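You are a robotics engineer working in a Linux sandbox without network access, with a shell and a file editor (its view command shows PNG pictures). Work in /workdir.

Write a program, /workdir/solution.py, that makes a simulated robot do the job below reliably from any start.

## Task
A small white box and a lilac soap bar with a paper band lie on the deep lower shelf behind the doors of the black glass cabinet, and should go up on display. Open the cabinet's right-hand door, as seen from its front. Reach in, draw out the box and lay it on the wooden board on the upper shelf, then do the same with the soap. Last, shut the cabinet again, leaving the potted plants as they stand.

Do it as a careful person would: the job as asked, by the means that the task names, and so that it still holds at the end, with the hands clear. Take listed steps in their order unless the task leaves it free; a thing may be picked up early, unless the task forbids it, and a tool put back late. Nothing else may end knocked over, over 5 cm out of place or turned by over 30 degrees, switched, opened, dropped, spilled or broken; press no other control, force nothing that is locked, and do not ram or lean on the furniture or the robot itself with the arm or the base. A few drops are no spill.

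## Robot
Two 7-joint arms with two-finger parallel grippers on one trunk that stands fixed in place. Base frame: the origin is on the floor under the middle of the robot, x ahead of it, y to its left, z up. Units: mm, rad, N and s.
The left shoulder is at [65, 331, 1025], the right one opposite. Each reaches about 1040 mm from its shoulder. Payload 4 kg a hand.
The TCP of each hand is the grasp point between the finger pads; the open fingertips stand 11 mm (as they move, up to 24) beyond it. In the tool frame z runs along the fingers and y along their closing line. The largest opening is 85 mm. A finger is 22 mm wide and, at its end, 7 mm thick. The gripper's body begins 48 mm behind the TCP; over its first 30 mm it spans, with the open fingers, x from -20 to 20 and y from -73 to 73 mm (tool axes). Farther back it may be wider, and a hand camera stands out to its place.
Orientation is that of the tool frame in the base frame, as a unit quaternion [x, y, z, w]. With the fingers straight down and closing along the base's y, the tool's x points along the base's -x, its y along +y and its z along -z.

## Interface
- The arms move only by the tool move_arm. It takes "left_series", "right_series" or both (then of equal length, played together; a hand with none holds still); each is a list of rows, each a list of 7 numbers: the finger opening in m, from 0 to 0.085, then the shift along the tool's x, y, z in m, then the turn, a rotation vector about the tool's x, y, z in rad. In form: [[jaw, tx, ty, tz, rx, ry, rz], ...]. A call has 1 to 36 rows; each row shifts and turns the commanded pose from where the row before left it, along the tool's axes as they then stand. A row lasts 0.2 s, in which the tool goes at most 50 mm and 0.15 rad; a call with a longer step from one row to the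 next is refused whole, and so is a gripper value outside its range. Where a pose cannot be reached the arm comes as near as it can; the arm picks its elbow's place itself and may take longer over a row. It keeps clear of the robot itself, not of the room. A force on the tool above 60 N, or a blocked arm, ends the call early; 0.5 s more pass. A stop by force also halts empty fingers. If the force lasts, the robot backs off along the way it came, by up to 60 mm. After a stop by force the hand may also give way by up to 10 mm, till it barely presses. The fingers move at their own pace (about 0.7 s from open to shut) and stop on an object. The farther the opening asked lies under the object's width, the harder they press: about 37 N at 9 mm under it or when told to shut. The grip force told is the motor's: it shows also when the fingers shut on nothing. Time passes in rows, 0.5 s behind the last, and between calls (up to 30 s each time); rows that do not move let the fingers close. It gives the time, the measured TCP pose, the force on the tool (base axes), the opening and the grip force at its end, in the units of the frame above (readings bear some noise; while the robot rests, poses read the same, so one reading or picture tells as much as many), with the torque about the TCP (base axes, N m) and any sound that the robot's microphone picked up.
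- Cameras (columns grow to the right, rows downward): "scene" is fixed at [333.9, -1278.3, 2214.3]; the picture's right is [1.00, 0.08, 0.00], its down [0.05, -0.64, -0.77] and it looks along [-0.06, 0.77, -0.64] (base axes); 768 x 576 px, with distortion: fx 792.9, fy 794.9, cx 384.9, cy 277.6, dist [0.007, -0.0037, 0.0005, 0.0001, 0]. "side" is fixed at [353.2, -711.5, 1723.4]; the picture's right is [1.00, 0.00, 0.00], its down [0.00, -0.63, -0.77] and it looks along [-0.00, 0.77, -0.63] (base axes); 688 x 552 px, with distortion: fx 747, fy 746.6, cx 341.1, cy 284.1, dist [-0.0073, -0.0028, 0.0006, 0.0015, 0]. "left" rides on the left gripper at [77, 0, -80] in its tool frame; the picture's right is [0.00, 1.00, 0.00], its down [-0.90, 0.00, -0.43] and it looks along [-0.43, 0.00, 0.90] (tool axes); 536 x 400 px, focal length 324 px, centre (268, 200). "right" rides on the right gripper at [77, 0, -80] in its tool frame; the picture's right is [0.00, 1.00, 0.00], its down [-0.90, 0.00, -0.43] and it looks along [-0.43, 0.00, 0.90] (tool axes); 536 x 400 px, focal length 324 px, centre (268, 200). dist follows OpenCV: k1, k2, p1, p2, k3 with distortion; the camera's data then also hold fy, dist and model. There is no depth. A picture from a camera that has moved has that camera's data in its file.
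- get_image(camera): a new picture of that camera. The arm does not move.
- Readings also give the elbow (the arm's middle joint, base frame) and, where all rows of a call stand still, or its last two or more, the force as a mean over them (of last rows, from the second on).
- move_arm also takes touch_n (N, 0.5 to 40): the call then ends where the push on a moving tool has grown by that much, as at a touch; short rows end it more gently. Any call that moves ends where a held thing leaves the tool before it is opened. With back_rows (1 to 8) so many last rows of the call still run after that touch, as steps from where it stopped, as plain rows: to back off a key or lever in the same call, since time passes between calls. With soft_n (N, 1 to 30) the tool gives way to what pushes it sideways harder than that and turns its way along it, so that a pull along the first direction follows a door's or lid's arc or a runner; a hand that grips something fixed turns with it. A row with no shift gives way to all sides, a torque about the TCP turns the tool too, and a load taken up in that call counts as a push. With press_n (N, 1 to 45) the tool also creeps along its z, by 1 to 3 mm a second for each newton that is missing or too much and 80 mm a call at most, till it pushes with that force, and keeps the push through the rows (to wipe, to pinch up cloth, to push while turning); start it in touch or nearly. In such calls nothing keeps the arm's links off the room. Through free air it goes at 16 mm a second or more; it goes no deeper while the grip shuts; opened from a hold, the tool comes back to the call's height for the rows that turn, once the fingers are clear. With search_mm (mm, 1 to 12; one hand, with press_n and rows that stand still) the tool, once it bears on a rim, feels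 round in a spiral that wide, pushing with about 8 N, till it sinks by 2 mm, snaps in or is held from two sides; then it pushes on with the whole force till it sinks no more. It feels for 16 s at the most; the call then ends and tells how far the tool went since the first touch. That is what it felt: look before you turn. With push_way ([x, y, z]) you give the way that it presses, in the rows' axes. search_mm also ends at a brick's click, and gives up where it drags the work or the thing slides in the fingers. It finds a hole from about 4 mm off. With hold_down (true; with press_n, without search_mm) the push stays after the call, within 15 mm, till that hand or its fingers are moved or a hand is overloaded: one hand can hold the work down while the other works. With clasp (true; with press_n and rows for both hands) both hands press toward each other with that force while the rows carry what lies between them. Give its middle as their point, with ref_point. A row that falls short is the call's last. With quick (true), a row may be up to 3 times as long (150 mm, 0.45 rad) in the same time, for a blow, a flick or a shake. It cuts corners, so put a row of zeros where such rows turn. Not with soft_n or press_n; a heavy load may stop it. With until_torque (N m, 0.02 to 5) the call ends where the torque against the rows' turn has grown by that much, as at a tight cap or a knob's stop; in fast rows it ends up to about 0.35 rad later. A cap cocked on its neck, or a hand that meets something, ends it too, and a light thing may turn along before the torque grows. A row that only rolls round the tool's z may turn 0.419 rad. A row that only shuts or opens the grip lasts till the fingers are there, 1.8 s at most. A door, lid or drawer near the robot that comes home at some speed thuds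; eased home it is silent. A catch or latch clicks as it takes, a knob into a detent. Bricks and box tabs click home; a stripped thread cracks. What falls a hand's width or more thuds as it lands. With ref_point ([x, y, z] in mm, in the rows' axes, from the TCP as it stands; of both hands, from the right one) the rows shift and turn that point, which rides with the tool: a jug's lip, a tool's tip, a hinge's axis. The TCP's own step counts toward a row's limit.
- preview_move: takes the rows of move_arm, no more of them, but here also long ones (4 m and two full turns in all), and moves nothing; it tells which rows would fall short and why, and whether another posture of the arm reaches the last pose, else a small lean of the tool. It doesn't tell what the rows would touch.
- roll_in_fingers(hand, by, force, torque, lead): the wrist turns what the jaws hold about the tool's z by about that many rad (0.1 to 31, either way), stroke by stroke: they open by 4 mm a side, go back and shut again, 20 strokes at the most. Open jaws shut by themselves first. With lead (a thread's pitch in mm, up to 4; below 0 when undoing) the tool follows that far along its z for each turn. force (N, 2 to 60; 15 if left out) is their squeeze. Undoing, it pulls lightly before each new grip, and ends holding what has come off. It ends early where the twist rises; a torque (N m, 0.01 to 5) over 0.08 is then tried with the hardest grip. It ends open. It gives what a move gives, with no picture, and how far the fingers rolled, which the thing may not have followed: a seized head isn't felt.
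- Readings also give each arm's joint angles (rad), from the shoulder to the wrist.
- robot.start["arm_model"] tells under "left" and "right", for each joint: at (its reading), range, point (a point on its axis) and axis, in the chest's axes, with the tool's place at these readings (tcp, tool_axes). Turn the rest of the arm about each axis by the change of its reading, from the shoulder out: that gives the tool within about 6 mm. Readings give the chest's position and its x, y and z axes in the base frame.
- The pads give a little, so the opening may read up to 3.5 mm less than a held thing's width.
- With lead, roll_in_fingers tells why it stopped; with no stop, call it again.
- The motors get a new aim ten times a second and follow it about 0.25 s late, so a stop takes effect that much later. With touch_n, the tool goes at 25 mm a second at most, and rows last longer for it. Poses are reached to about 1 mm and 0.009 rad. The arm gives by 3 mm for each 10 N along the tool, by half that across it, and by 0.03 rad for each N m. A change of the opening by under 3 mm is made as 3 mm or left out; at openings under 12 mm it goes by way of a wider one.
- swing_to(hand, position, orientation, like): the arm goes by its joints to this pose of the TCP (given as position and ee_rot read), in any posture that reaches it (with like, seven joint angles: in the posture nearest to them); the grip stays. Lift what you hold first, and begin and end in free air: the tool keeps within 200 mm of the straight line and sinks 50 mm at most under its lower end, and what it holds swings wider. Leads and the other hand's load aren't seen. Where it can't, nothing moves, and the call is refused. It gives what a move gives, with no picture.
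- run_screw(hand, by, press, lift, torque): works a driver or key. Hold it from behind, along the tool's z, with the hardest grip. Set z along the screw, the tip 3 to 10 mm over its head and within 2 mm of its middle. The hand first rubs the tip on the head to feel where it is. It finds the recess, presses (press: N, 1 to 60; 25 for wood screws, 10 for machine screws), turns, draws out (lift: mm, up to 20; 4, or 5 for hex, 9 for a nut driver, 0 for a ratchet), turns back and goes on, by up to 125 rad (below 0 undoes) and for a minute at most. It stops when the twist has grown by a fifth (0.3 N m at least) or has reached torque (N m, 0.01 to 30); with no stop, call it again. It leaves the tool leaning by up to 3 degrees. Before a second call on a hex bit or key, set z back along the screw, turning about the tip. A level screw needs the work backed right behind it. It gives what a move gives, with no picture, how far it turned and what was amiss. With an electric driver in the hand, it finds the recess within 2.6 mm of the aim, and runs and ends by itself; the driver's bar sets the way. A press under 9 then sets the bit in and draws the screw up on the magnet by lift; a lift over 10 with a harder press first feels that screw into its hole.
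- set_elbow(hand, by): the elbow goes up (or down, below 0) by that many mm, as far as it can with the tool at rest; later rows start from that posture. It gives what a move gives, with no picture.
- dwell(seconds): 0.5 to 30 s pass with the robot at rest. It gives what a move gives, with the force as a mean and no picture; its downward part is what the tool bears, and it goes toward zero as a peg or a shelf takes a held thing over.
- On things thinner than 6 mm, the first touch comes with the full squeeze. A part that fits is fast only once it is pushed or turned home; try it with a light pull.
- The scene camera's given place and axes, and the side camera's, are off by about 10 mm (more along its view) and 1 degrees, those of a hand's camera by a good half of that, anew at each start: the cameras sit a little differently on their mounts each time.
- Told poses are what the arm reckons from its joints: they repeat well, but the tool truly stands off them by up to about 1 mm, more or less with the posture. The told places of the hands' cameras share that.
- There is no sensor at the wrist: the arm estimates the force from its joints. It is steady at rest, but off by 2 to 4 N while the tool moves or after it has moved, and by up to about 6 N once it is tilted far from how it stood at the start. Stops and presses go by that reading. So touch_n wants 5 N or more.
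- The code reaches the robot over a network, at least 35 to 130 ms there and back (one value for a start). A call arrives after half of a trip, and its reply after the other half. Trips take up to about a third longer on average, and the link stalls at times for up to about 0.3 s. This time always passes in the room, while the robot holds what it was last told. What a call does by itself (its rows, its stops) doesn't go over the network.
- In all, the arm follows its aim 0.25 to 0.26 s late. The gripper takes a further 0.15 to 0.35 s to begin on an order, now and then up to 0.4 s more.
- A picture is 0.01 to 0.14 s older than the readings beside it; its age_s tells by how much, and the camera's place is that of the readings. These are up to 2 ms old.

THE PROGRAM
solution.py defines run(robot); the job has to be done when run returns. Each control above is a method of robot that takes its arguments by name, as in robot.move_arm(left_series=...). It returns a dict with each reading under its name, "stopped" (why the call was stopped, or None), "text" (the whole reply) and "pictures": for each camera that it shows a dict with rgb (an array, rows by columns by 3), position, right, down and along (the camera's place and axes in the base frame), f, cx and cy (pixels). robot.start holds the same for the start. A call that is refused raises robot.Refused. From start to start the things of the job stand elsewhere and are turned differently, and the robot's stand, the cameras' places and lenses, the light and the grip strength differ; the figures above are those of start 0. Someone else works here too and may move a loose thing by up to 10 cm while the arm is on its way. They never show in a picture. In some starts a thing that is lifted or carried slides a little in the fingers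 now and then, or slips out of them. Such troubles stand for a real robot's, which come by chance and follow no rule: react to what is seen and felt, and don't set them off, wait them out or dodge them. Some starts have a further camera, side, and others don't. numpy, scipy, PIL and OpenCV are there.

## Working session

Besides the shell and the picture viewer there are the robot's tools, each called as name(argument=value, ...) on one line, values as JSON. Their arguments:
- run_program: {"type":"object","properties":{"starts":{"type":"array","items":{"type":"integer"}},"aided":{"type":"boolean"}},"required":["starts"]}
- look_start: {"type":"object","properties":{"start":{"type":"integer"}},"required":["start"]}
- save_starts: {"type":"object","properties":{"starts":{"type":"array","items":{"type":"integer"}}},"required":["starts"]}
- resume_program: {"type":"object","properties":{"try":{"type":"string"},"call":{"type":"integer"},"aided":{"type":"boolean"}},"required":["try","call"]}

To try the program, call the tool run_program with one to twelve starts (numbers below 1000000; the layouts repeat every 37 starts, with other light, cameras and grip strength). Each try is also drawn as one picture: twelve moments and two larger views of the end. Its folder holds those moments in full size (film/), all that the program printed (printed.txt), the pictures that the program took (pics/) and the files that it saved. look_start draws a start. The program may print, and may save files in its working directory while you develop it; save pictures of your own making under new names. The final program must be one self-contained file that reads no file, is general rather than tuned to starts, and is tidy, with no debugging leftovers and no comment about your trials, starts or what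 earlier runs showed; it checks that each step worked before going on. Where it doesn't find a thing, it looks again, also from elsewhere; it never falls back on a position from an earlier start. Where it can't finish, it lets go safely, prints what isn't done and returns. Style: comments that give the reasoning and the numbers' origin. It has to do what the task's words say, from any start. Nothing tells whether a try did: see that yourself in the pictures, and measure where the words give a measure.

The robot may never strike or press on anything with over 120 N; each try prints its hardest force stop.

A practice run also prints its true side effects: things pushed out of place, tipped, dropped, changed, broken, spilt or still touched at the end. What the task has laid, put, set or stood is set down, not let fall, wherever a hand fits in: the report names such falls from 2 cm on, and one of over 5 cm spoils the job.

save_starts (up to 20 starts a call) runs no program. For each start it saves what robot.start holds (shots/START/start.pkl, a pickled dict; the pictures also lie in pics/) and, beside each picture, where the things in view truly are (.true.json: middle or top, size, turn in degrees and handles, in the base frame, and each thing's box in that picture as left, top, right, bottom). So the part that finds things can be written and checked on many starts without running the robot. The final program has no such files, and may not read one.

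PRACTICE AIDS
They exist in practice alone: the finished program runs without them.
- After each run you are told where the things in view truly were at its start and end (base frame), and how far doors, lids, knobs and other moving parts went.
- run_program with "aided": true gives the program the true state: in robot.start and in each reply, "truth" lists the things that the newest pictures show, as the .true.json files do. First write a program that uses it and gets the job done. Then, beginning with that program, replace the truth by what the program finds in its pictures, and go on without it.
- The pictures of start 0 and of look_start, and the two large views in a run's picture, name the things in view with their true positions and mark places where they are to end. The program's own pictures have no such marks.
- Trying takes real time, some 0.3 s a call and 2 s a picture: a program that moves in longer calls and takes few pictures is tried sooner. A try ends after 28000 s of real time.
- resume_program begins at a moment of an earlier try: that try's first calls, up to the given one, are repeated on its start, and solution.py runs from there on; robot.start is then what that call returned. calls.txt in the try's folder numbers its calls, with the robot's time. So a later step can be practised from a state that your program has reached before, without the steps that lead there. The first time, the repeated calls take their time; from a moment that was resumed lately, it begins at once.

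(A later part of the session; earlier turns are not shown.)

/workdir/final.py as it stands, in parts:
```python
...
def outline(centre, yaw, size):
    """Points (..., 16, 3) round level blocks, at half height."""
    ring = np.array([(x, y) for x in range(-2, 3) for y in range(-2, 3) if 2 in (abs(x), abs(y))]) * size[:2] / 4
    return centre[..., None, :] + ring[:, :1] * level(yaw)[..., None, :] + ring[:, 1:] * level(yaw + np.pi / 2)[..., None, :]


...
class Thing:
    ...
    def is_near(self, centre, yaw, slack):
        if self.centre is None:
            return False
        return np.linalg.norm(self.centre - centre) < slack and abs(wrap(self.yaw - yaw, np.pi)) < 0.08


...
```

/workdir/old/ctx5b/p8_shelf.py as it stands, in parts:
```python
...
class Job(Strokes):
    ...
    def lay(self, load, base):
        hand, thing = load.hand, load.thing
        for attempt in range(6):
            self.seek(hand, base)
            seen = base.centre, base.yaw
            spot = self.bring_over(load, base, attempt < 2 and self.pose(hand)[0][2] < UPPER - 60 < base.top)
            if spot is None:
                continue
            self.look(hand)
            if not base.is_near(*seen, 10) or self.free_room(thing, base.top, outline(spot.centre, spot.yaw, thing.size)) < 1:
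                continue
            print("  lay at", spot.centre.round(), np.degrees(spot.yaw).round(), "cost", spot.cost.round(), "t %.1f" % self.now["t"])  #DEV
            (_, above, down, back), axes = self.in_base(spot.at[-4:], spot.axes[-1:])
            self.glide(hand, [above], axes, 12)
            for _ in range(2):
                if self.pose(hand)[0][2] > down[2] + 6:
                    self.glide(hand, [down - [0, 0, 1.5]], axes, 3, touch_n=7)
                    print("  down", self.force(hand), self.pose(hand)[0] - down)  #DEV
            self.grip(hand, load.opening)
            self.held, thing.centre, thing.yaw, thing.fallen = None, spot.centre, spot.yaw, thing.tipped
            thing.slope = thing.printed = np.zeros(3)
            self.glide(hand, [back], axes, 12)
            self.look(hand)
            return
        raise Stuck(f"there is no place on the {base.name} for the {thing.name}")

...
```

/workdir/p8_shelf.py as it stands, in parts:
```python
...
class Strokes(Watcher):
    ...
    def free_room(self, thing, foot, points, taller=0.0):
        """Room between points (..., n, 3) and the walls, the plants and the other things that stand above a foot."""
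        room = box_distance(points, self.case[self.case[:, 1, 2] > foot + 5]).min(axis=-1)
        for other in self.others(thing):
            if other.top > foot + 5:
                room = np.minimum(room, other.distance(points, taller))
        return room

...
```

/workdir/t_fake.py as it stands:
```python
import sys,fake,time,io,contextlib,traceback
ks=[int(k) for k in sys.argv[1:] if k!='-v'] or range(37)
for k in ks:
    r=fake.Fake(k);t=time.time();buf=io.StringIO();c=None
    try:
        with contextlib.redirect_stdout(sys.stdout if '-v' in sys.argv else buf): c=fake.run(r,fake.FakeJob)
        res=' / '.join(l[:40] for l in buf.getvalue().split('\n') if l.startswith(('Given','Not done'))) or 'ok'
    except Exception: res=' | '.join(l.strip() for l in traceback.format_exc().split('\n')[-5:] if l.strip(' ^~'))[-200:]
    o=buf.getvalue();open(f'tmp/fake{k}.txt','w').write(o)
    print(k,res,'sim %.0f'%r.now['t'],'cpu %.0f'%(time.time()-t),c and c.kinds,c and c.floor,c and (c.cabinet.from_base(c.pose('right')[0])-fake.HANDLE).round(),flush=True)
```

```bash
cd /workdir && wc -l p*_*.py && cat p8_shelf.py
```

```text
   224 p1_kin.py
   148 p2_world.py
   157 p3_plan.py
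   205 p4_body.py
   414 p5_sight.py
   258 p6_door.py
   217 p7_things.py
   538 p8_shelf.py
  2161 total
from p7_things import *

# ---- Strokes inside the cabinet --------------------------------------------------------------------------------------

# Places (u, v, z) for the tool, about 110 mm above a shelf, from which its camera sees that shelf's parts.
LOWER_VIEWS = [(90, 170, 860), (-30, 170, 850), (50, 100, 850), (50, 240, 850)]
UPPER_VIEWS = [(-30, 180, 1175), (50, 150, 1165), (-50, 110, 1190), (-20, 250, 1190)]
# Just inside the middle of the doorway, where a thing is easiest to grip.
DOORWAY = (140.0, 170.0)
# A load comes in 32 mm above its spot, so that it clears the board even when it has slid down in the fingers.
HOVER = 32.0
# The room that the hand keeps from the cabinet: the errors of the cabinet's fit and of the arm, twice over.
LEEWAY = 9.0
# What a mm of the arm's way to a stroke adds to the stroke's cost: a wholly different posture is 3000 mm away.
WAY_COST = 0.02


def on_tool(points, positions, axes):
    return points @ np.swapaxes(axes, -1, -2) + positions[..., None, :]


class Draws(dict):
    """Random choices, each an array with one row for a draw; they are thinned out together."""

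    __getattr__, __setattr__ = dict.__getitem__, dict.__setitem__

    def keep(self, which):
        return Draws({name: values[which] for name, values in self.items()})

    def repeated(self, times):
        return self.keep(np.tile(np.arange(len(self.cost)), times))

    def best(self, count):
        return self.keep(np.argsort(self.cost)[:count])


class Strokes(Watcher):
    """Draws the hand's strokes in the cabinet's frame at random, and weighs them.

    A cost is about 100 for a stroke that needs care; terms like 400 / room make tight places dear. The cheap tests come
    first, the arm's postures last."""

    leeway, way_cost = LEEWAY, WAY_COST

    def in_base(self, positions, axes):
        return self.cabinet.to_base(positions), self.cabinet.rot @ axes

    def heading(self, hand):
        along = self.pose(hand)[1][:, 2] @ self.cabinet.rot
        return np.arctan2(along[1], along[0])

    def front_edge(self):
        """How far out the upper shelf, or the board on it, stands."""
        return 10.0 if self.board.centre is None else min(44.0, self.board.corners()[:, 0].min())

    def hand_room(self, hand, positions, axes, opening):
        """Quick test of tool poses (n, poses): the room left for hand and wrist."""
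        balls = np.array(HAND_BALLS + finger_balls(opening)[5::7] + finger_balls(opening)[6::7] + WRIST_BALLS, float)
        at = on_tool(balls[:, :3], positions, axes)
        room = np.minimum(box_distance(at, self.case), box_distance(at @ about_z(self.door), DOOR)) - balls[:, 3]
        # The wrist has to be 330 to 732 mm from the shoulder: the elbow at its tightest easy bend, and nearly straight.
        span = np.linalg.norm(at[..., -1, :] - self.cabinet.from_base(self.arms[hand].shoulder), axis=-1)
        return np.minimum(room.min(axis=-1), np.minimum(732 - span, span - 330)).min(axis=-1)

    def free_room(self, thing, foot, points, taller=0.0):
        """Room between points (..., n, 3) and the walls, the plants and the other things that stand above a foot."""
        room = box_distance(points, self.case[self.case[:, 1, 2] > foot + 5]).min(axis=-1)
        for other in self.others(thing):
            if other.top > foot + 5:
                room = np.minimum(room, other.distance(points, taller))
        return room

    def fitting(self, hand, d, positions, axes, opening):
        """Keep the draws whose tool poses leave the hand its leeway, and charge them for the room that they lack."""
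        room = self.hand_room(hand, positions, axes, opening)
        d.cost = d.cost + 400 / np.clip(room, 1, 30)
        return d.keep(room > self.leeway)

    def headings(self, spots):
        """Random headings for tool positions (n, 3) that put the wrist, 255 mm behind, into the doorway."""
        wrist = self.rng.uniform(55, 280 + 0.6 * np.maximum(260 - spots[:, 0], 0))
        return np.arcsin(np.clip((spots[:, 1] - wrist) / 255, -0.9, 0.9))

    def grasps(self, hand, thing, d, most_skew):
        """Strokes that grip a thing where the draws put it: hover, come up to it, close in, lift.

        The soap is short enough to go between the fingers crosswise, too. A small skew is taken out as the fingers shut.
        The grip is near the middle, which leaves the pads little to twist; the TCP stays a bit short of it, as the pads
        reach on."""
        count = len(d.cost)
        d.across = (self.rng.random(count) < 0.35) & (thing.size[0] < 78)
        d.skew = self.rng.uniform(-most_skew, most_skew, count)
        d.heading = wrap(d.yaw - d.skew + d.across * np.pi / 2, np.pi)
        d.along = self.rng.uniform(-0.3, -0.08, count) * np.where(d.across, thing.size[1], thing.size[0])
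        d.opening = np.minimum(np.where(d.across, thing.size[0], thing.size[1]) + self.rng.uniform(12, 40, count), 85.0)
        # Only those whose wrist is anywhere near the doorway are worked out.
        d = d.keep(np.flatnonzero(np.abs(d.centre[:, 1] - 255 * np.sin(d.heading) - 210) < 170)[:4000])
        rise = np.clip(level(d.heading) @ thing.slope, -0.25, 0.25)
        lying, axes = aimed(d.heading + d.skew, -rise), aimed(d.heading, PITCH - rise)
        at = d.centre + lying[..., 2] * d.along[:, None] + lying[..., 0] * (GRIP_HEIGHT - thing.size[2] / 2)
        fingers = on_tool(finger_points(d.opening), at, axes)
        own, others = block_distance(fingers, d.centre, d.yaw, thing.size), self.free_room(thing, thing.foot, fingers)
        hover = at + [0, 0, thing.size[2] - 4] - 45 * level(d.heading)
        lifted = at + [0, 0, 18 + 50 * np.linalg.norm(thing.slope)]
        d.grasp_at = np.stack([hover, at - 25 * axes[..., 2], at, lifted], axis=1)
        d.grasp_axes = np.stack([axes] * 3 + [aimed(d.heading, PITCH)], axis=1)
        d.cost = d.cost + 2000 * d.skew ** 2 + 0.06 * (d.along + 10) ** 2
        d.cost += 200 / np.clip(own, 1, 12) + 150 / np.clip(others, 1, 12)
        d = d.keep((own > 3.5) & (others > 3.0))
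        return self.fitting(hand, d, d.grasp_at, d.grasp_axes, 70.0)

    def drag_through(self, d, spots, headings):
        """Make the draws into strokes: two poses to come down, six that press, one to lift off."""
        at, axes = self.pressing(d, spots, headings)
        hover = at[:, :1] + [0, 0, 18] - 30 * level(d.first)[:, None]
        d.drag_at = np.concatenate([hover, at[:, :1] + [0, 0, 9], at, at[:, -1:] + [0, 0, 14]], axis=1)
        d.drag_axes = axes[:, [0, 0, 0, 1, 2, 3, 4, 5, 5]]

    def pressing(self, d, spots, headings):
        """Tool poses (n, poses) that press the fingertips' lower edges 3 mm into spots.

        The arm gives way, and that comes to about 5 N: the pads hold better than the shelf, and the carton bears it."""
        axes = aimed(headings, d.pitch[:, None])
        tips = np.c_[np.full(len(spots), -11.0), np.zeros(len(spots)), tip_reach(d.spread)]
        return spots - [0, 0, 3] - np.einsum("nkij,nj->nki", axes, tips), axes

    def presses(self, hand, thing, count=5000):
        """Ways to set both fingertips on a thing's top, as far apart as it allows, at some offset along its length."""
        d = Draws(offset=self.rng.triangular(-1, 0, 1, count) * (thing.size[0] / 2 - 13))
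        d.pitch = self.rng.uniform(0.8, 1.35, count) * PITCH
        along = level(np.asarray(thing.yaw))
        d.spot = np.r_[thing.centre[:2], thing.top] + d.offset[:, None] * (along + [0, 0, along @ thing.slope])
        d.first = self.headings(d.spot)
        spans = np.c_[np.full(count, thing.size[1] / 2 - 6.5), thing.size[0] / 2 - 9 - np.abs(d.offset)]
        # On a sloping top only one tip would bear, so there the fingers stay shut.
        widest = 3.5 if thing.slope.any() else 32.0
        d.lever = np.minimum((spans / (np.abs(level(d.first - thing.yaw)[:, :2]) + 1e-6)).min(axis=1), widest)
        d.spread, d.cost = np.maximum(2 * d.lever - 7, 0), 110 + 0.05 * d.offset ** 2
        return d.keep(self.hand_room(hand, *self.pressing(d, d.spot[:, None], d.first[:, None]), 40.0) > self.leeway)

    def drags(self, hand, thing, count=12000):
        """Strokes that press on a thing's top and slide it, turning it as the hand turns."""
        d, share = self.presses(hand, thing), np.linspace(0, 1, 6)
        d = d.keep(np.resize(np.arange(len(d.cost)), count if len(d.cost) else 0))
        count = len(d.cost)
        goals = np.c_[self.rng.uniform((110, 55), (330, 260), (count, 2)), d.spot[:, 2]]
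        goals = d.spot + (goals - d.spot) * np.sqrt(self.rng.uniform(0.03, 1, (count, 1)))
        bend = self.rng.normal(0, 30, (count, 1, 3)) * [1, 1, 0] * (4 * share * (1 - share))[:, None]
        spots = d.spot[:, None] + share[:, None] * (goals - d.spot)[:, None] + bend
        length = np.linalg.norm(np.diff(spots, axis=1), axis=2).sum(axis=1)
        # Twisted on the spot, the tips slip. While the thing slides it turns easily: by 0.00035 rad for each mm of way
        # and each mm of the tips' lever.
        most = 3.5e-4 * d.lever * length
        angles = np.clip(self.headings(goals) - d.first, -most, most)[:, None] * share
        centres = spots - d.offset[:, None, None] * level(thing.yaw + angles) - [0, 0, thing.size[2] / 2]
        d.centre, d.yaw = centres[:, -1], wrap(thing.yaw + angles[:, -1], np.pi)
        self.drag_through(d, spots, d.first[:, None] + angles)
        rooms = self.free_room(thing, thing.foot, outline(centres, thing.yaw + angles, thing.size), taller=200.0)
        d.cost = d.cost + 0.2 * length + 30 * np.abs(angles[:, -1])
        d.cost += 100 / np.clip(rooms[:, 1:].min(axis=1), 2, 15) + 200 / np.clip(rooms[:, -1], 2, 30)
        # The thing's middle stays well inside the edge of what it lies on.
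        if thing.foot > BOARD_TOP - 2 and self.board.centre is not None:
            borne = self.board.inset(centres) > 10
        else:
            borne = centres[..., 0].min(axis=1) > min(90, thing.centre[0] - 1)
        d = d.keep(np.flatnonzero((rooms.min(axis=1) > np.minimum(4.0, rooms[:, 0] - 1)) & borne)[:6000])
        return self.fitting(hand, d, d.drag_at[:, ::2], d.drag_axes[:, ::2], 40.0)

    def topples(self, hand, thing):
        """Strokes that press on a thing on its side, 9 mm from one long edge, and rock it over so that it lies print up.

        It is past its balance at 0.58 rad (26 mm thick, 40 mm high) at the latest; the stroke goes on to 0.75."""
        d, (_, thick, height), angles = self.presses(hand, thing), thing.size, np.linspace(0, 0.75, 6)[:, None]
        across = level(np.asarray(thing.yaw + np.pi / 2)) * self.rng.choice([-1, 1], (len(d.cost), 1))
        spots = d.spot[:, None] + across[:, None] * (thick / 2 - 9 * np.cos(angles) + height * np.sin(angles))
        spots[..., 2:] += 9 * np.sin(angles) + height * (np.cos(angles) - 1)
        d.spread, d.yaw = 0 * d.spread, np.full(len(d.cost), thing.yaw)
        d.centre = thing.centre + across * (thick + height) / 2
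        self.drag_through(d, spots, d.first[:, None] + 0 * angles.T)
        room = self.free_room(thing, thing.foot, outline(d.centre, d.yaw, thing.flat.size))
        d = d.keep((room > 4) & (d.centre[:, 0] > 85) & (across @ thing.printed < 0.5))
        return self.fitting(hand, d, d.drag_at[:, ::2], d.drag_axes[:, ::2], 40.0)

    def doable(self, hand, d, kinds):
        """Of the draws, the cheapest whose strokes the arm can do: (cost, first kind, draw), or None."""
        found = []
        for k in np.argsort(d.cost)[thinned(len(d.cost), 60)]:
            if len(found) > 3 or found and d.cost[k] > min(f[0] for f in found):
                break
            here, way = self.joints(hand)[None], 0.0
            for kind in kinds:
                space = self.space(hand, d.opening[k] if kind == "grasp" else d.spread[k], touching=True)
                entries = self.entries(space, *self.in_base(d[kind + "_at"][k], d[kind + "_axes"][k]), self.leeway - 2)
                if len(entries) < 2:
                    break
                way += self.way_cost * sweeps(entries, here).min() + 30 / len(entries)
            else:
                found.append((d.cost[k] + way, kinds[0], d.keep(k)))
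        return min(found, key=lambda f: f[0], default=None)

    def next_stroke(self, hand, thing, most_skew):
        """A grasp; else a drag that leads to one; else a drag that turns the thing toward one."""
        d = Draws(cost=np.zeros(4000), centre=np.tile(thing.centre, (4000, 1)), yaw=np.full(4000, thing.yaw))
        plans = [self.doable(hand, self.grasps(hand, thing, d, most_skew), ["grasp"])]
        # A drag with the grasp after it costs 190 at the least.
        if not plans[0] or plans[0][0] > 190:
            d = self.drags(hand, thing)
            plans.append(self.doable(hand, self.grasps(hand, thing, d.repeated(3), 0.03), ["drag", "grasp"]))
            if not any(plans):
                askew = np.abs(wrap(d.yaw, np.pi / (2 if thing.size[0] < 78 else 1)))
                astray = np.linalg.norm(d.centre[:, :2] - DOORWAY, axis=1)
                d.cost = d.cost + 600 * np.maximum(askew - 0.25, 0) + 1.2 * astray
                plans.append(self.doable(hand, d, ["drag"]))
        print("  plans", [p and round(p[0]) for p in plans])  #DEV
        return min(filter(None, plans), key=lambda plan: plan[0], default=(0, None, None))[1:]

    def clear_way(self, hand, thing):
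        """A drag that takes the other loose thing away from this one and from the room in front of it."""
        other = self.soap if thing is self.box else self.box
        lane = thing.centre + np.linspace(0, 1, 5)[:, None] * (np.r_[DOORWAY, thing.centre[2]] - thing.centre)
        if other.centre is None or other.distance(lane) > 75:
            return other, None
        d = self.drags(hand, other)
        d.cost = d.cost - 2 * np.minimum(np.linalg.norm(d.centre[:, None] - lane, axis=2).min(axis=1), 140)
        plan = self.doable(hand, d, ["drag"])
        return other, plan and plan[2]

    def spots(self, load, base, count=3000):
        """Ways to lay a load wholly on a base: come in above the spot, go down, back out."""
        size = load.thing.size
        d = Draws(heading=self.rng.uniform(-1.0, 0.6, count))
        offsets = np.c_[self.rng.uniform(-1, 1, (count, 2)) * (base.size[:2] / 2 - 25), np.zeros(count)]
        d.centre = base.centre + offsets @ about_z(base.yaw).T
        d.centre[:, 2], d.yaw = base.top + size[2] / 2, d.heading + load.skew
        ring, ahead, axes = outline(d.centre, d.yaw, size), level(d.heading), aimed(d.heading, PITCH)
        at = d.centre - ahead * load.middle[0] - [0, 0, load.middle[2]]
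        way_in = np.concatenate([ring, ring - 50 * ahead[:, None], on_tool(finger_points(load.opening), at, axes)], axis=1)
        inset, room = base.inset(ring), self.free_room(load.thing, base.top, way_in)
< truncated lines 248-280 >
...ut, 60, d.at[:, 0, 0])
        heights = np.broadcast_arrays(835, 900, 975, 1010, 1075, 1133, 1133, d.at[:, 0, 2])
        knots = np.stack([np.transpose(depths), sides @ blend, np.transpose(heights), headings @ blend], axis=2)
        knots = knots.repeat(2, axis=1)
        knots = (knots[:, :-2] + knots[:, 1:-1]) / 2
        at, axes = knots[..., :3], aimed(knots[..., 3], PITCH)
        ring = load.in_tool(outline(np.zeros(3), np.zeros(()), load.thing.size))
        room = self.free_room(load.thing, LOWER, on_tool(ring, at, axes)).min(axis=1)
        d.at, d.axes = np.concatenate([at, d.at], axis=1), np.concatenate([axes, d.axes], axis=1)
        d.cost = d.cost + 12 * np.abs(np.diff(headings, prepend=heading)).sum(axis=1)
        d.cost += 0.04 * np.abs(np.diff(sides, prepend=start[1])).sum(axis=1) + 400 / np.clip(room, 1, 26)
        d = d.keep(room > 15)
        return self.fitting(load.hand, d, d.at[:, :-4], d.axes[:, :-4], load.width).best(250)

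    def better_hand(self):
        """The hand that reaches more poses deep on both shelves. In doubt the left one, as the right can then keep the
        door."""
        spots = self.rng.uniform((200, 80, LOWER + GRIP_HEIGHT), (330, 240, LOWER + GRIP_HEIGHT), (300, 3))
        spots[::2, 2] = BOARD_TOP + 40
        poses = list(zip(*self.in_base(spots, aimed(self.rng.uniform(-0.9, 0.7, 300), PITCH))))
        counts = {}
        for hand, arm in self.arms.items():
            space = self.space(hand, 60.0, np.radians(85), alone=True, touching=True)
            postures = [arm.postures(at, axes, 12) for at, axes in poses]
            counts[hand] = sum(np.any(arm.easy(q) & (space.clearance(q) > 8)) for q in postures)
        print("coverage", counts)  #DEV
        return "right" if counts["right"] > 1.15 * counts["left"] else "left"


# ---- The job ---------------------------------------------------------------------------------------------------------

class Job(Strokes):
    """Looks, acts and looks again, till each thing lies on the board."""

    def __init__(self, robot):
        super().__init__(robot)
        # Where a load is put back if it finds no place on the board.
        self.free_shelf = Thing("lower shelf", (220, 220, 20))
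        self.free_shelf.centre = np.array([180.0, 160.0, LOWER - 10])

    def go_near(self, hand, spots):
        """Take the tool, pointing in, through places (u, v, z) of the cabinet's frame, or a little beside them."""
        d = Draws(off=self.rng.uniform(-1, 1, (600, 3)), heading=self.rng.uniform(-1.0, 0.7, (600, 1)))
        d.at, d.axes = spots + (d.off * (10, 45, 10))[:, None], aimed(d.heading + np.zeros(len(spots)), np.radians(26))
        d.cost = 8 * (d.off ** 2).sum(axis=1) + 20 * np.abs(d.heading[:, 0] - self.heading(hand) / 2)
        d = self.fitting(hand, d, d.at, d.axes, self.jaw[hand]).best(200)
        positions, axes = self.in_base(d.at, d.axes)
        k = self.reach(self.space(hand), positions, axes, room=12.0)
        return k is not None and not (len(spots) > 1 and self.glide(hand, positions[k, 1:], axes[k, 1:], 30))

    def survey(self, hand, spot):
        """Look from a place; from above, the way down leads round the glass shelf's edge."""
        u, ways = self.front_edge() - 60, [[spot]]
        if spot[2] < UPPER < self.pose(hand)[0][2]:
            ways.insert(0, [(u, 170, 1130), (u, 170, 1000), (u, 170, 860), spot])
        if any(self.go_near(hand, np.array(way)) for way in ways):
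            self.look(hand)

    def seek(self, hand, thing):
        """Look for a thing whose place is unknown, by turns on the shelf where the hand is and on the other."""
        views = [UPPER_VIEWS, LOWER_VIEWS] if self.pose(hand)[0][2] > UPPER else [LOWER_VIEWS, UPPER_VIEWS]
        if thing is self.board:
            views = [UPPER_VIEWS]
        for spot in [spot for part in (slice(2), slice(2, 4)) for spots in views for spot in spots[part]]:
            if thing.centre is None:
                print("  seeking", thing.name, spot)  #DEV
                self.survey(hand, spot)
        if thing.centre is None:
            raise Stuck(f"the {thing.name} is nowhere to be seen")

    def clamp(self, hand, thing, width):
        """Shut the fingers step by step till they squeeze as hard as the thing needs."""
        self.grip(hand, width + 1.0)
        while self.squeeze(hand) < thing.squeeze - 3 and self.jaw[hand] > width - 9:
            # The squeeze grows by 3.3 N or more a mm, up to its limit at 9 mm; a step under 3 mm may be left out.
            self.grip(hand, self.jaw[hand] - max(3.2, (thing.squeeze - self.squeeze(hand)) / 3.3 + 1.7))
            self.now = self.robot.dwell(seconds=0.5)
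            print("  clamp %.1f" % self.jaw[hand], self.width(hand), self.squeeze(hand))  #DEV
        return self.holds(hand, width)

    def approach(self, hand, thing, positions, axes, opening, sequels=None):
        """Go to a stroke's beginning and look again. Gives the stroke, fitted to what is seen now; None if the thing has
        moved.

        Where it can, the arm takes a posture from which it can go on through one of the sequels."""
        self.jaw[hand] = opening
        centre, yaw, choices = thing.centre, thing.yaw, [(positions[None], axes[None])]
        if sequels and len(sequels.cost):
            link = straight((positions[-1], axes[-1]), (sequels.at[:, 0], sequels.axes[:, 0]), 50)
            choices.insert(0, [np.concatenate([first.repeat(len(last), axis=0), middle, last], axis=1)
                               for first, middle, last in zip(choices[0], link, (sequels.at, sequels.axes))])
        space, work = self.space(hand), self.space(hand, touching=True)
        if all(self.reach(space, *self.in_base(*strokes), work, self.leeway - 3) is None for strokes in choices):
            # No way there was found, so strokes near the arm's present posture get the preference.
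            self.way_cost *= 4
            return None
        self.grip(hand, opening)
        self.look(hand)
        if not thing.is_near(centre, yaw, 6):
            return None
        # Both pictures tell the turn about equally well, so their mean is taken.
        swing = about_z(0.5 * wrap(thing.yaw - yaw, np.pi))
        return self.in_base((positions - centre) @ swing.T + thing.centre, swing @ axes)

    def drag(self, hand, thing, draw):
        """Slide or topple a thing, and see where it has got to. A touch above its top means that it isn't as it was
        seen."""
        print("  drag", thing.name, thing.centre.round(), round(np.degrees(thing.yaw)), "to", draw.centre.round(), round(np.degrees(draw.yaw)), "spread", draw.spread.round())  #DEV
        stroke = self.approach(hand, thing, draw.drag_at, draw.drag_axes, draw.spread)
        if stroke:
            positions, axes = stroke
            if not self.glide(hand, positions[1:2], axes[1:2], 8, touch_n=7):
                self.glide(hand, positions[2:8], axes[2:8], 8, loaded=True)
                thing.centre, thing.yaw = draw.centre, draw.yaw
            print("   pressing", self.force(hand))  #DEV
            self.shift(hand, [0, 0, 16] - 22 * level(self.heading(hand) + self.cabinet.yaw), 10)
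            self.look(hand)

    def grasp(self, hand, thing, draw):
        """Grip a thing and lift it; tells whether it is held. If not, let go, back off and look."""
        print("  grasp", thing.name, thing.centre.round(), round(np.degrees(thing.yaw)), "heading %.0f skew %.0f along %.0f open %.0f" % (np.degrees(draw.heading), np.degrees(draw.skew), draw.along, draw.opening), "across" * int(draw.across))  #DEV
        load = Load(thing, hand, draw.across, draw.along)
        going_up = thing.top < UPPER and self.board.centre is not None
        carries = self.carries(load, draw.grasp_at[-1], draw.heading) if going_up else None
        stroke = self.approach(hand, thing, draw.grasp_at, draw.grasp_axes, draw.opening, carries)
        if stroke:
            positions, axes = stroke
            if not self.glide(hand, positions[1:3], axes[1:3], 8, touch_n=7) and self.clamp(hand, thing, load.width):
                self.held, thing.centre = load, None
                self.glide(hand, positions[3:], axes[3:], 8)
                return True
            self.grip(hand, draw.opening)
            self.glide(hand, positions[:1], axes[:1])
            self.look(hand)
        return False

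    def make_room(self, hand, thing, setbacks):
        """No stroke will do. By turns look again, where the plant shows too, and move the other thing; ask for less leeway."""
        other, draw = self.clear_way(hand, thing) if setbacks % 2 else (None, None)
        if draw:
            self.drag(hand, other, draw)
        else:
            self.survey(hand, (UPPER_VIEWS if thing.top > UPPER else LOWER_VIEWS)[3 - setbacks % 4])
        self.leeway = max(LEEWAY - 2 * setbacks, 3.0)

    def pick(self, hand, thing):
        """Get a thing into the fingers. Each stroke is planned from a new picture, and allows a little more skew."""
        setbacks, self.leeway, self.way_cost = 0, LEEWAY, WAY_COST
        for attempt in range(20):
            self.seek(hand, thing)
            topple = thing.tipped and attempt < 5 and self.doable(hand, self.topples(hand, thing), ["drag"])
            kind, draw = topple[1:] if topple else self.next_stroke(hand, thing, np.radians(6 + attempt / 3))
            if kind == "grasp":
                if self.grasp(hand, thing, draw):
                    return
            elif kind == "drag" and attempt % 6 < 5:
                self.drag(hand, thing, draw)
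            else:
                self.make_room(hand, thing, setbacks)
                setbacks += 1
        raise Stuck(f"the {thing.name} could not be gripped")

    def bring_over(self, load, base, carry):
        """Bring the load to just before a free spot on a base. Gives the spot, or None."""
        hand = load.hand
        here = self.cabinet.from_base(self.pose(hand)[0])
        d = self.carries(load, here, self.heading(hand)) if carry else self.best_spots(load, base)
        positions, axes = self.in_base(d.at, d.axes)
        # The last four poses lay the load down, slowly, and so need less room.
        rooms = np.where(np.arange(-positions.shape[1], 0) < -4, 12.0, 6.0)
        k = self.reach(self.space(hand), positions, axes, self.space(hand, load.opening, touching=True), rooms, 18.0)
        print("  bring", carry, len(d.cost), k, "t %.1f" % self.now["t"])  #DEV
        if k is None or carry and self.glide(hand, positions[k, 1:-3], axes[k, 1:-3], 40):
            return None
        return d.keep(k)

    def lay(self, load, base):
        """Set the load down on a base, once a last picture shows the base unmoved and the spot free."""
        hand, thing = load.hand, load.thing
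        for attempt in range(6):
            self.seek(hand, base)
            seen = base.centre, base.yaw
            spot = self.bring_over(load, base, attempt < 2 and self.pose(hand)[0][2] < UPPER - 60 < base.top)
            if spot is None:
                continue
            self.look(hand)
            room = self.free_room(thing, base.top, outline(spot.centre, spot.yaw, thing.size))
            if not base.is_near(*seen, 10) or room < 1:
                continue
            print("  lay at", spot.centre.round(), np.degrees(spot.yaw).round(), "cost", spot.cost.round(), "t %.1f" % self.now["t"])  #DEV
            (_, above, down, back), axes = self.in_base(spot.at[-4:], spot.axes[-1:])
            self.glide(hand, [above], axes, 12)
            # Down to the touch. One that comes over 6 mm early may be the drift of the force reading, or a corner of a
            # load that hangs askew; a second push settles it.
            for _ in range(2):
                if self.pose(hand)[0][2] > down[2] + 6:
                    self.glide(hand, [down - [0, 0, 1.5]], axes, 3, touch_n=7)
                    print("  down", self.force(hand), self.pose(hand)[0] - down)  #DEV
            self.grip(hand, load.opening)
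            self.held, thing.centre, thing.yaw, thing.fallen = None, spot.centre, spot.yaw, thing.tipped
            thing.slope = thing.printed = np.zeros(3)
            self.glide(hand, [back], axes, 12)
            self.look(hand)
            return
        raise Stuck(f"there is no place on the {base.name} for the {thing.name}")

    def lose_load(self):
        """After a slip: open the fingers, and look where the thing went."""
        print("DROPPED at", self.cabinet.from_base(self.pose(self.held.hand)[0]), self.now["stopped"], self.now.get("heard"))  #DEV
        load, self.held = self.held, None
        load.thing.fallen = True
        self.grip(load.hand, 85.0)
        self.look(load.hand)

    def put_on_show(self, hand, thing):
        """Pick a thing and lay it till it is seen on the board. One that fell there is taken up and laid properly."""
        for _ in range(6):
            self.seek(hand, thing)
            self.seek(hand, self.board)
            if self.on_show(thing):
                return
            try:
                self.pick(hand, thing)
                print("picked", thing.name, self.now["t"])  #DEV
                self.lay(self.held, self.board)
                print("laid", thing.name, thing.centre, np.degrees(thing.yaw), self.now["t"])  #DEV
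            except Dropped:
                self.lose_load()
        raise Stuck(f"the {thing.name} doesn't stay on the board")

    def stock(self):
        self.locate()
        hand = self.better_hand()
        self.open_door(let_go=hand == "right")
        self.seek(hand, self.board)
        for thing in (self.box, self.soap):
            self.survey(hand, LOWER_VIEWS[0])
            self.put_on_show(hand, thing)
        # Either thing may have been moved since it was laid.
        self.survey(hand, UPPER_VIEWS[0])
        for thing in (self.box, self.soap):
            self.put_on_show(hand, thing)

    def attempt(self, step, *arguments):
        """Do a step; whatever ends it early, the hands still have to let go and the door has to be shut."""
        self.stops = 0
        try:
            step(*arguments)
        except Dropped:
            self.attempt(self.lose_load)
        except Exception as reason:
            if not isinstance(reason, Stuck): import traceback; traceback.print_exc(file=__import__("sys").stdout)  #DEV
            print("Given up:", reason)


def run(robot):
    job = Job(robot)
    job.attempt(job.stock)
    if job.held:
        job.attempt(job.lay, job.held, job.free_shelf)
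    if job.door > 0:
        job.attempt(job.shut_door)
    if job.at_door:
        job.attempt(job.leave_handle)
    missing = [f"the {thing.name} isn't laid on the board" for thing in (job.box, job.soap) if not job.on_show(thing)]
    if job.door > 0:
        missing.append("the door isn't shut")
    print("Not done: " + "; ".join(missing) if missing else "Done: box and soap lie on the board, and the door is shut.")
```

```bash
cd /workdir && cat p7_things.py
```

```text
from p6_door import *

# ---- The box, the soap and the board ---------------------------------------------------------------------------------

# The tool points down by 32 degrees: steep enough for the gripper's body to clear the shelf, flat enough for the wrist
# to pass under the glass. With the TCP 25.5 mm up, the fingertips' lower edges then end about 4 mm above the shelf.
PITCH, GRIP_HEIGHT = np.radians(32), 25.5
CORNERS = grid(*[(-0.5, 0.5)] * 3)
UNDERSIDE = grid(np.linspace(-0.5, 0.5, 9), np.linspace(-0.5, 0.5, 9), -0.5)
# Places (u, v, yaw) all over a shelf behind the right door.
SHELF_PLACES = grid(np.arange(25, 400, 12), np.arange(15, 400, 12), np.arange(18) * np.pi / 18)


class Thing:
    """A block in the cabinet, and what is known of it, in the cabinet's frame.

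    Its centre is None while unknown. slope is the way its top rises; printed, the way its printed face looks while it lies
    on its side. It counts as fallen from a slip till it has been laid flat again."""

    def __init__(self, name, size, rounding=0.5, paint=WHITE, band=0.0, squeeze=0.0):
        self.name, self.squeeze = name, squeeze
        self.flat = Looks(np.array(size, float), rounding, paint, band)
        self.on_side = Looks(self.flat.size[[0, 2, 1]], rounding, paint, band)
        self.looks, self.fallen, self.centre, self.yaw = self.flat, False, None, 0.0
        self.slope, self.printed = np.zeros(3), np.zeros(3)

    @property
    def tipped(self):
        return self.looks is self.on_side

    @property
    def size(self):
        return self.looks.size

    @property
    def foot(self):
        return self.centre[2] - self.size[2] / 2

    @property
    def top(self):
        return self.centre[2] + self.size[2] / 2

    def solid(self, cabinet):
        half = self.size / 2
        return cabinet.turned(self.yaw, self.centre), np.array([[-half, half]]) + [0, 0, self.centre[2]]

    def corners(self, margin=0.0):
        return (CORNERS * (self.size + 2 * margin)) @ about_z(self.yaw).T + self.centre

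    def distance(self, points, taller=0.0):
        return block_distance(points, self.centre, np.asarray(self.yaw), self.size + [0, 0, taller])

    def inset(self, points):
        """How far inside the outline, seen from above, all of the points (..., n, 3) lie."""
        return (self.size[:2] / 2 - np.abs((points - self.centre) @ about_z(self.yaw))[..., :2]).min(axis=(-1, -2))

    def is_near(self, centre, yaw, slack):
        if self.centre is None:
            return False
        return np.linalg.norm(self.centre - centre) < slack and abs(wrap(self.yaw - yaw, np.pi)) < 0.08


class Load:
    """A thing in the fingers, gripped by its long sides or across them, at a distance along from its middle."""

    def __init__(self, thing, hand, across, along):
        self.thing, self.hand, self.skew, self.width = thing, hand, across * np.pi / 2, thing.size[0 if across else 1]
        self.middle = np.array([-along, 0.0, thing.size[2] / 2 - GRIP_HEIGHT])
        self.front, self.opening = thing.size[1 if across else 0] / 2 - along, min(85.0, self.width + 16)

    def in_tool(self, points):
        """From the thing's own frame into the tool's."""
        return (points @ about_z(self.skew).T + self.middle) @ aimed(0.0, PITCH)

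    def balls(self):
        size = self.thing.size
        ring = outline(np.zeros(3), np.zeros(()), np.maximum(size - size[2] + 6, 1))
        return np.c_[self.in_tool(ring), np.full(len(ring), size[2] / 2 + 2)]


class Watcher(Cell):
    """Keeps track of the loose things with a hand's camera."""

    def __init__(self, robot):
        super().__init__(robot)
        # Sizes and roundings are measured on pictures. The box is a light carton that the full squeeze would crush: 10
        # N are many times its weight. The soap is solid, and heavier.
        self.box = Thing("box", (100, 40, 26), squeeze=10.0)
        self.soap = Thing("soap", (74.5, 50, 26), 3.7, LILAC, band=18.0, squeeze=24.0)
        self.board = Thing("board", (219, 139.2, 14), 3.5, WOOD)
        # The pot's place is taken from its clearest picture, once a fifth of its spots or so speak for it.
        self.things, self.pot_odds = [self.box, self.soap, self.board], 20.0

    def on_show(self, thing):
        """Whether a thing was laid on the board and still lies there, with no corner more than 8 mm over its edge."""
        if thing.centre is None or thing.fallen or self.board.centre is None:
            return False
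        return abs(thing.foot - BOARD_TOP) < 5 and self.board.inset(thing.corners()) > -8

    def others(self, thing):
        return [other for other in self.things if other is not thing and other.centre is not None]

    def camera_for(self, view, height):
        """Gives the view's camera in the frames of blocks with their middle at a height, for level or tilted places."""
        def camera(places):
            lift = places[..., 3] if places.shape[-1] > 3 else 0.0 * places[..., 0]
            centres = np.stack([places[..., 0], places[..., 1], height + lift], axis=-1)
            eye, axes = view.camera(self.cabinet.to_base(centres), places[..., 2] + self.cabinet.yaw)
            if places.shape[-1] == 3:
                return eye, axes
            back = turn(-places[..., 4:] @ np.eye(2, 3))
            return np.einsum("...ij,...j->...i", back, eye), back @ axes

        return camera

    def fit(self, view, looks, foot, places, slack):
        """The sighting of a level block on a foot, and its centre."""
        height = foot + looks.size[2] / 2
        sighting = looks.find(view, self.camera_for(view, height), places, slack, self.rng)
        return sighting, np.r_[sighting.place[:2], height]

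    def fit_tilted(self, view, level_fit):
        """What has fallen may lean on the board's edge or on the other thing: try places along the same line of sight."""
        sighting, centre = level_fit
        ray = self.cabinet.from_base(view.eye) - centre
        lifts = self.rng.uniform(-10, 28, (4000, 1))
        places = np.c_[sighting.place + lifts * ray / ray[2] * [1, 1, 0], lifts, np.zeros((4000, 2))]
        places += self.rng.normal(size=places.shape) * [4, 4, 0.08, 0, 0.22, 0.18]
        tilted = sighting.looks.find(view, self.camera_for(view, centre[2]), places, 4.0, self.rng)
        return tilted, np.r_[tilted.place[:2], centre[2] + tilted.place[3]]

    def rests(self, thing, fit):
        """Whether a fit has the thing lie on a shelf or another thing, neither sunk in nor afloat."""
        sighting, centre = fit
        yaw, _, roll, pitch = np.r_[sighting.place[2:], 0, 0, 0][:4]
        underside = centre + (UNDERSIDE * sighting.looks.size) @ (about_z(yaw) @ turn([roll, pitch, 0.0])).T
        upper = centre[2] > UPPER - 50
        gaps = [other.distance(underside[:, None]) for other in self.others(thing)]
        gaps = np.min(gaps + [underside[:, 2] - (UPPER if upper else LOWER)], axis=0)
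        # A fit's height is good to about 6 mm. The points that are borne have to lie on both sides of the middle.
        borne = UNDERSIDE[gaps < (18 if upper and self.board.centre is None else 6), :2]
        return gaps.min() > -6 and (borne <= 0).any(axis=0).all() and (borne >= 0).any(axis=0).all()

    def likeliest(self, view, thing, fits, may_tilt):
        """The best of level fits, or a tilted one where that is clearly better."""
        def weight(fit):
            return fit[0].odds - 100 * (not self.rests(thing, fit))

        best, flat = max(fits, key=weight), [fit for fit in fits if fit[0].looks is thing.flat]
        if may_tilt and flat:
            fit = self.fit_tilted(view, max(flat, key=lambda fit: fit[0].odds))
            tilt = np.hypot(*fit[0].place[4:])
            # On the board's edge, 14 mm high, even the box's length leans by 0.14 rad; on the other thing it may be level.
            if (0.09 < tilt < 0.8 or fit[0].place[3] > 18) and fit[0].found > 0.84 and weight(fit) > weight(best) + 8:
                return fit
        return best

    def search_shelf(self, view, thing, upper):
        """The likeliest place for a thing on one of the shelves. What has fallen may lie on its side."""
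        feet = (LOWER,) if not upper else (UPPER,) if thing is self.board else (UPPER, BOARD_TOP)
        ways = (thing.flat, thing.on_side) if thing.fallen else (thing.flat,)
        fits = [self.fit(view, looks, foot, SHELF_PLACES, 9.0) for looks in ways for foot in feet]
        return self.likeliest(view, thing, fits, thing.fallen)

    def sight(self, view, thing, upper):
        """Bring a thing's place up to date: it is found anew, confirmed, lost, or out of sight and left as it was."""
        best, centre = self.search_shelf(view, thing, upper)
        # Among so many places some clutter fits half-way, so a new place needs strong odds and most of its outline. To
        # confirm the known place, weaker ones will do.
        sure = best.odds > 40 and best.shown > 0.4 and best.found > 0.78 and best.doubt < 2 + 2 * thing.fallen
        if thing.centre is not None and (thing.centre[2] > UPPER) == upper and not (sure and thing.fallen):
            place = np.r_[thing.centre[:2], thing.yaw]
            fit = self.fit(view, thing.looks, thing.foot, place + self.rng.normal(size=(300, 3)) * [3, 3, 0.04], 3.0)
            near, near_centre = self.likeliest(view, thing, [fit], thing.slope.any())
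            if not sure or best.odds < near.odds + 10:
                best, centre, sure = near, near_centre, near.odds > 15 and near.found > 0.65
                if sure and near.doubt > 2:
                    print("    ", thing.name, "glimpsed", near[1:])  #DEV
                    return
                if not sure and thing.looks.shown(view, *self.camera_for(view, thing.centre[2])(place)) > 0.3:
                    print("    ", thing.name, "LOST", near[1:])  #DEV
                    thing.centre = None
        self.note(thing, best, sure)  #DEV
        if sure:
            thing.looks, thing.centre, thing.yaw = best.looks, centre, wrap(best.place[2], np.pi)
            yaw, _, roll, pitch = np.r_[best.place[2:], 0, 0, 0][:4]
            thing.slope = about_z(yaw) @ [-pitch, roll, 0.0]
            side = thing.tipped and best.looks.print_side(view, *self.camera_for(view, centre[2])(best.place[:3]))
            if side or not thing.tipped:
                thing.printed = side * level(yaw + np.pi / 2)

    def note(self, *args):  #DEV
        pass  #DEV

    def look(self, hand):
        """Take a picture and go through the things on the camera's side of the glass shelf."""
        view = self.view(hand)
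        upper, loose = view.eye[2] > UPPER + 60, [self.box, self.soap]
        if self.held:
            at, axes = self.pose(hand)
            # The load is blanked out with some mm to spare, as it may have slid in the fingers.
            view.hide([self.held.in_tool(CORNERS * (self.held.thing.size + [10, 8, 20]) - [0, 0, 6]) @ axes.T + at])
            loose.remove(self.held.thing)
        odds, place = find_pot(view, self.cabinet)
        if odds > self.pot_odds:
            print("     pot", place.round(), odds.round())  #DEV
            self.pot_odds, self.case = odds, np.concatenate([CASE, POT + place])
        if upper:
            # What lies on the board hides a part of its outline.
            hidden = view.hidden.copy()
            for thing in loose:
                if thing.centre is not None and thing.centre[2] > UPPER:
                    view.hide([self.cabinet.to_base(thing.corners(3.0))])
            self.sight(view, self.board, upper)
            view.hidden = hidden
        for thing in loose:
            self.sight(view, thing, upper)
```

```bash
cd /workdir && python3 - <<'E'
s=open('p8_shelf.py').read()
old='''            room = self.free_room(thing, base.top, outline(spot.centre, spot.yaw, thing.size))
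            if not base.is_near(*seen, 10) or room < 1:
                continue
'''
new='''            if not base.is_near(*seen, 10) or self.free_room(thing, base.top, outline(spot.centre, spot.yaw, thing.size)) < 1:
                continue
'''
assert old in s
open('p8_shelf.py','w').write(s.replace(old,new))
E
awk 'length>128 && !/#DEV$/' p*_*.py; export OMP_NUM_THREADS=1; (timeout 500 python3 t_faults.py 10 BoardGone > tmp/fault_BoardGone.txt 2>&1 &) ; MOVE=1 timeout 560 python3 t_fake.py 34 2069 2143 2103 15 2>&1 | tail -30; tail -5 tmp/fault_BoardGone.txt
```

```text
34 ok sim 202 cpu 31 d!ddgg!g ['10/47 13s tilt 0', '8/49 13s tilt 0'] [-101. -101.   24.]
2069 ok sim 213 cpu 26 d!dddgg!g ['9/50 14s tilt 0', '9/48 13s tilt 0'] [-101. -100.   24.]
2143 ok sim 180 cpu 32 d!ddgg!g ['9/51 14s tilt 0', '9/48 13s tilt 0'] [-101. -100.   24.]
2103 ok sim 230 cpu 30 g!??Xdgd!dg ['9/53 14s tilt 0', '9/46 13s tilt 0'] [-101. -100.   24.]
15 ok sim 203 cpu 34 g!gg!g ['8/51 14s tilt 0', '9/45 13s tilt 0'] [-101. -101.   24.]
door 38.3 [0. 0. 0.] 8.0 [0. 0. 0.] None
door 20.6 [0. 0. 0.] 8.0 [0. 0. 0.] None
door 3.0 [0. 0. 0.] 8.0 [0. 0. 0.] None
door 0.0 [0. 0. 0.] 8.0 [0. 0. 0.] None
Not done: the box isn't laid on the board; the soap isn't laid on the board
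```

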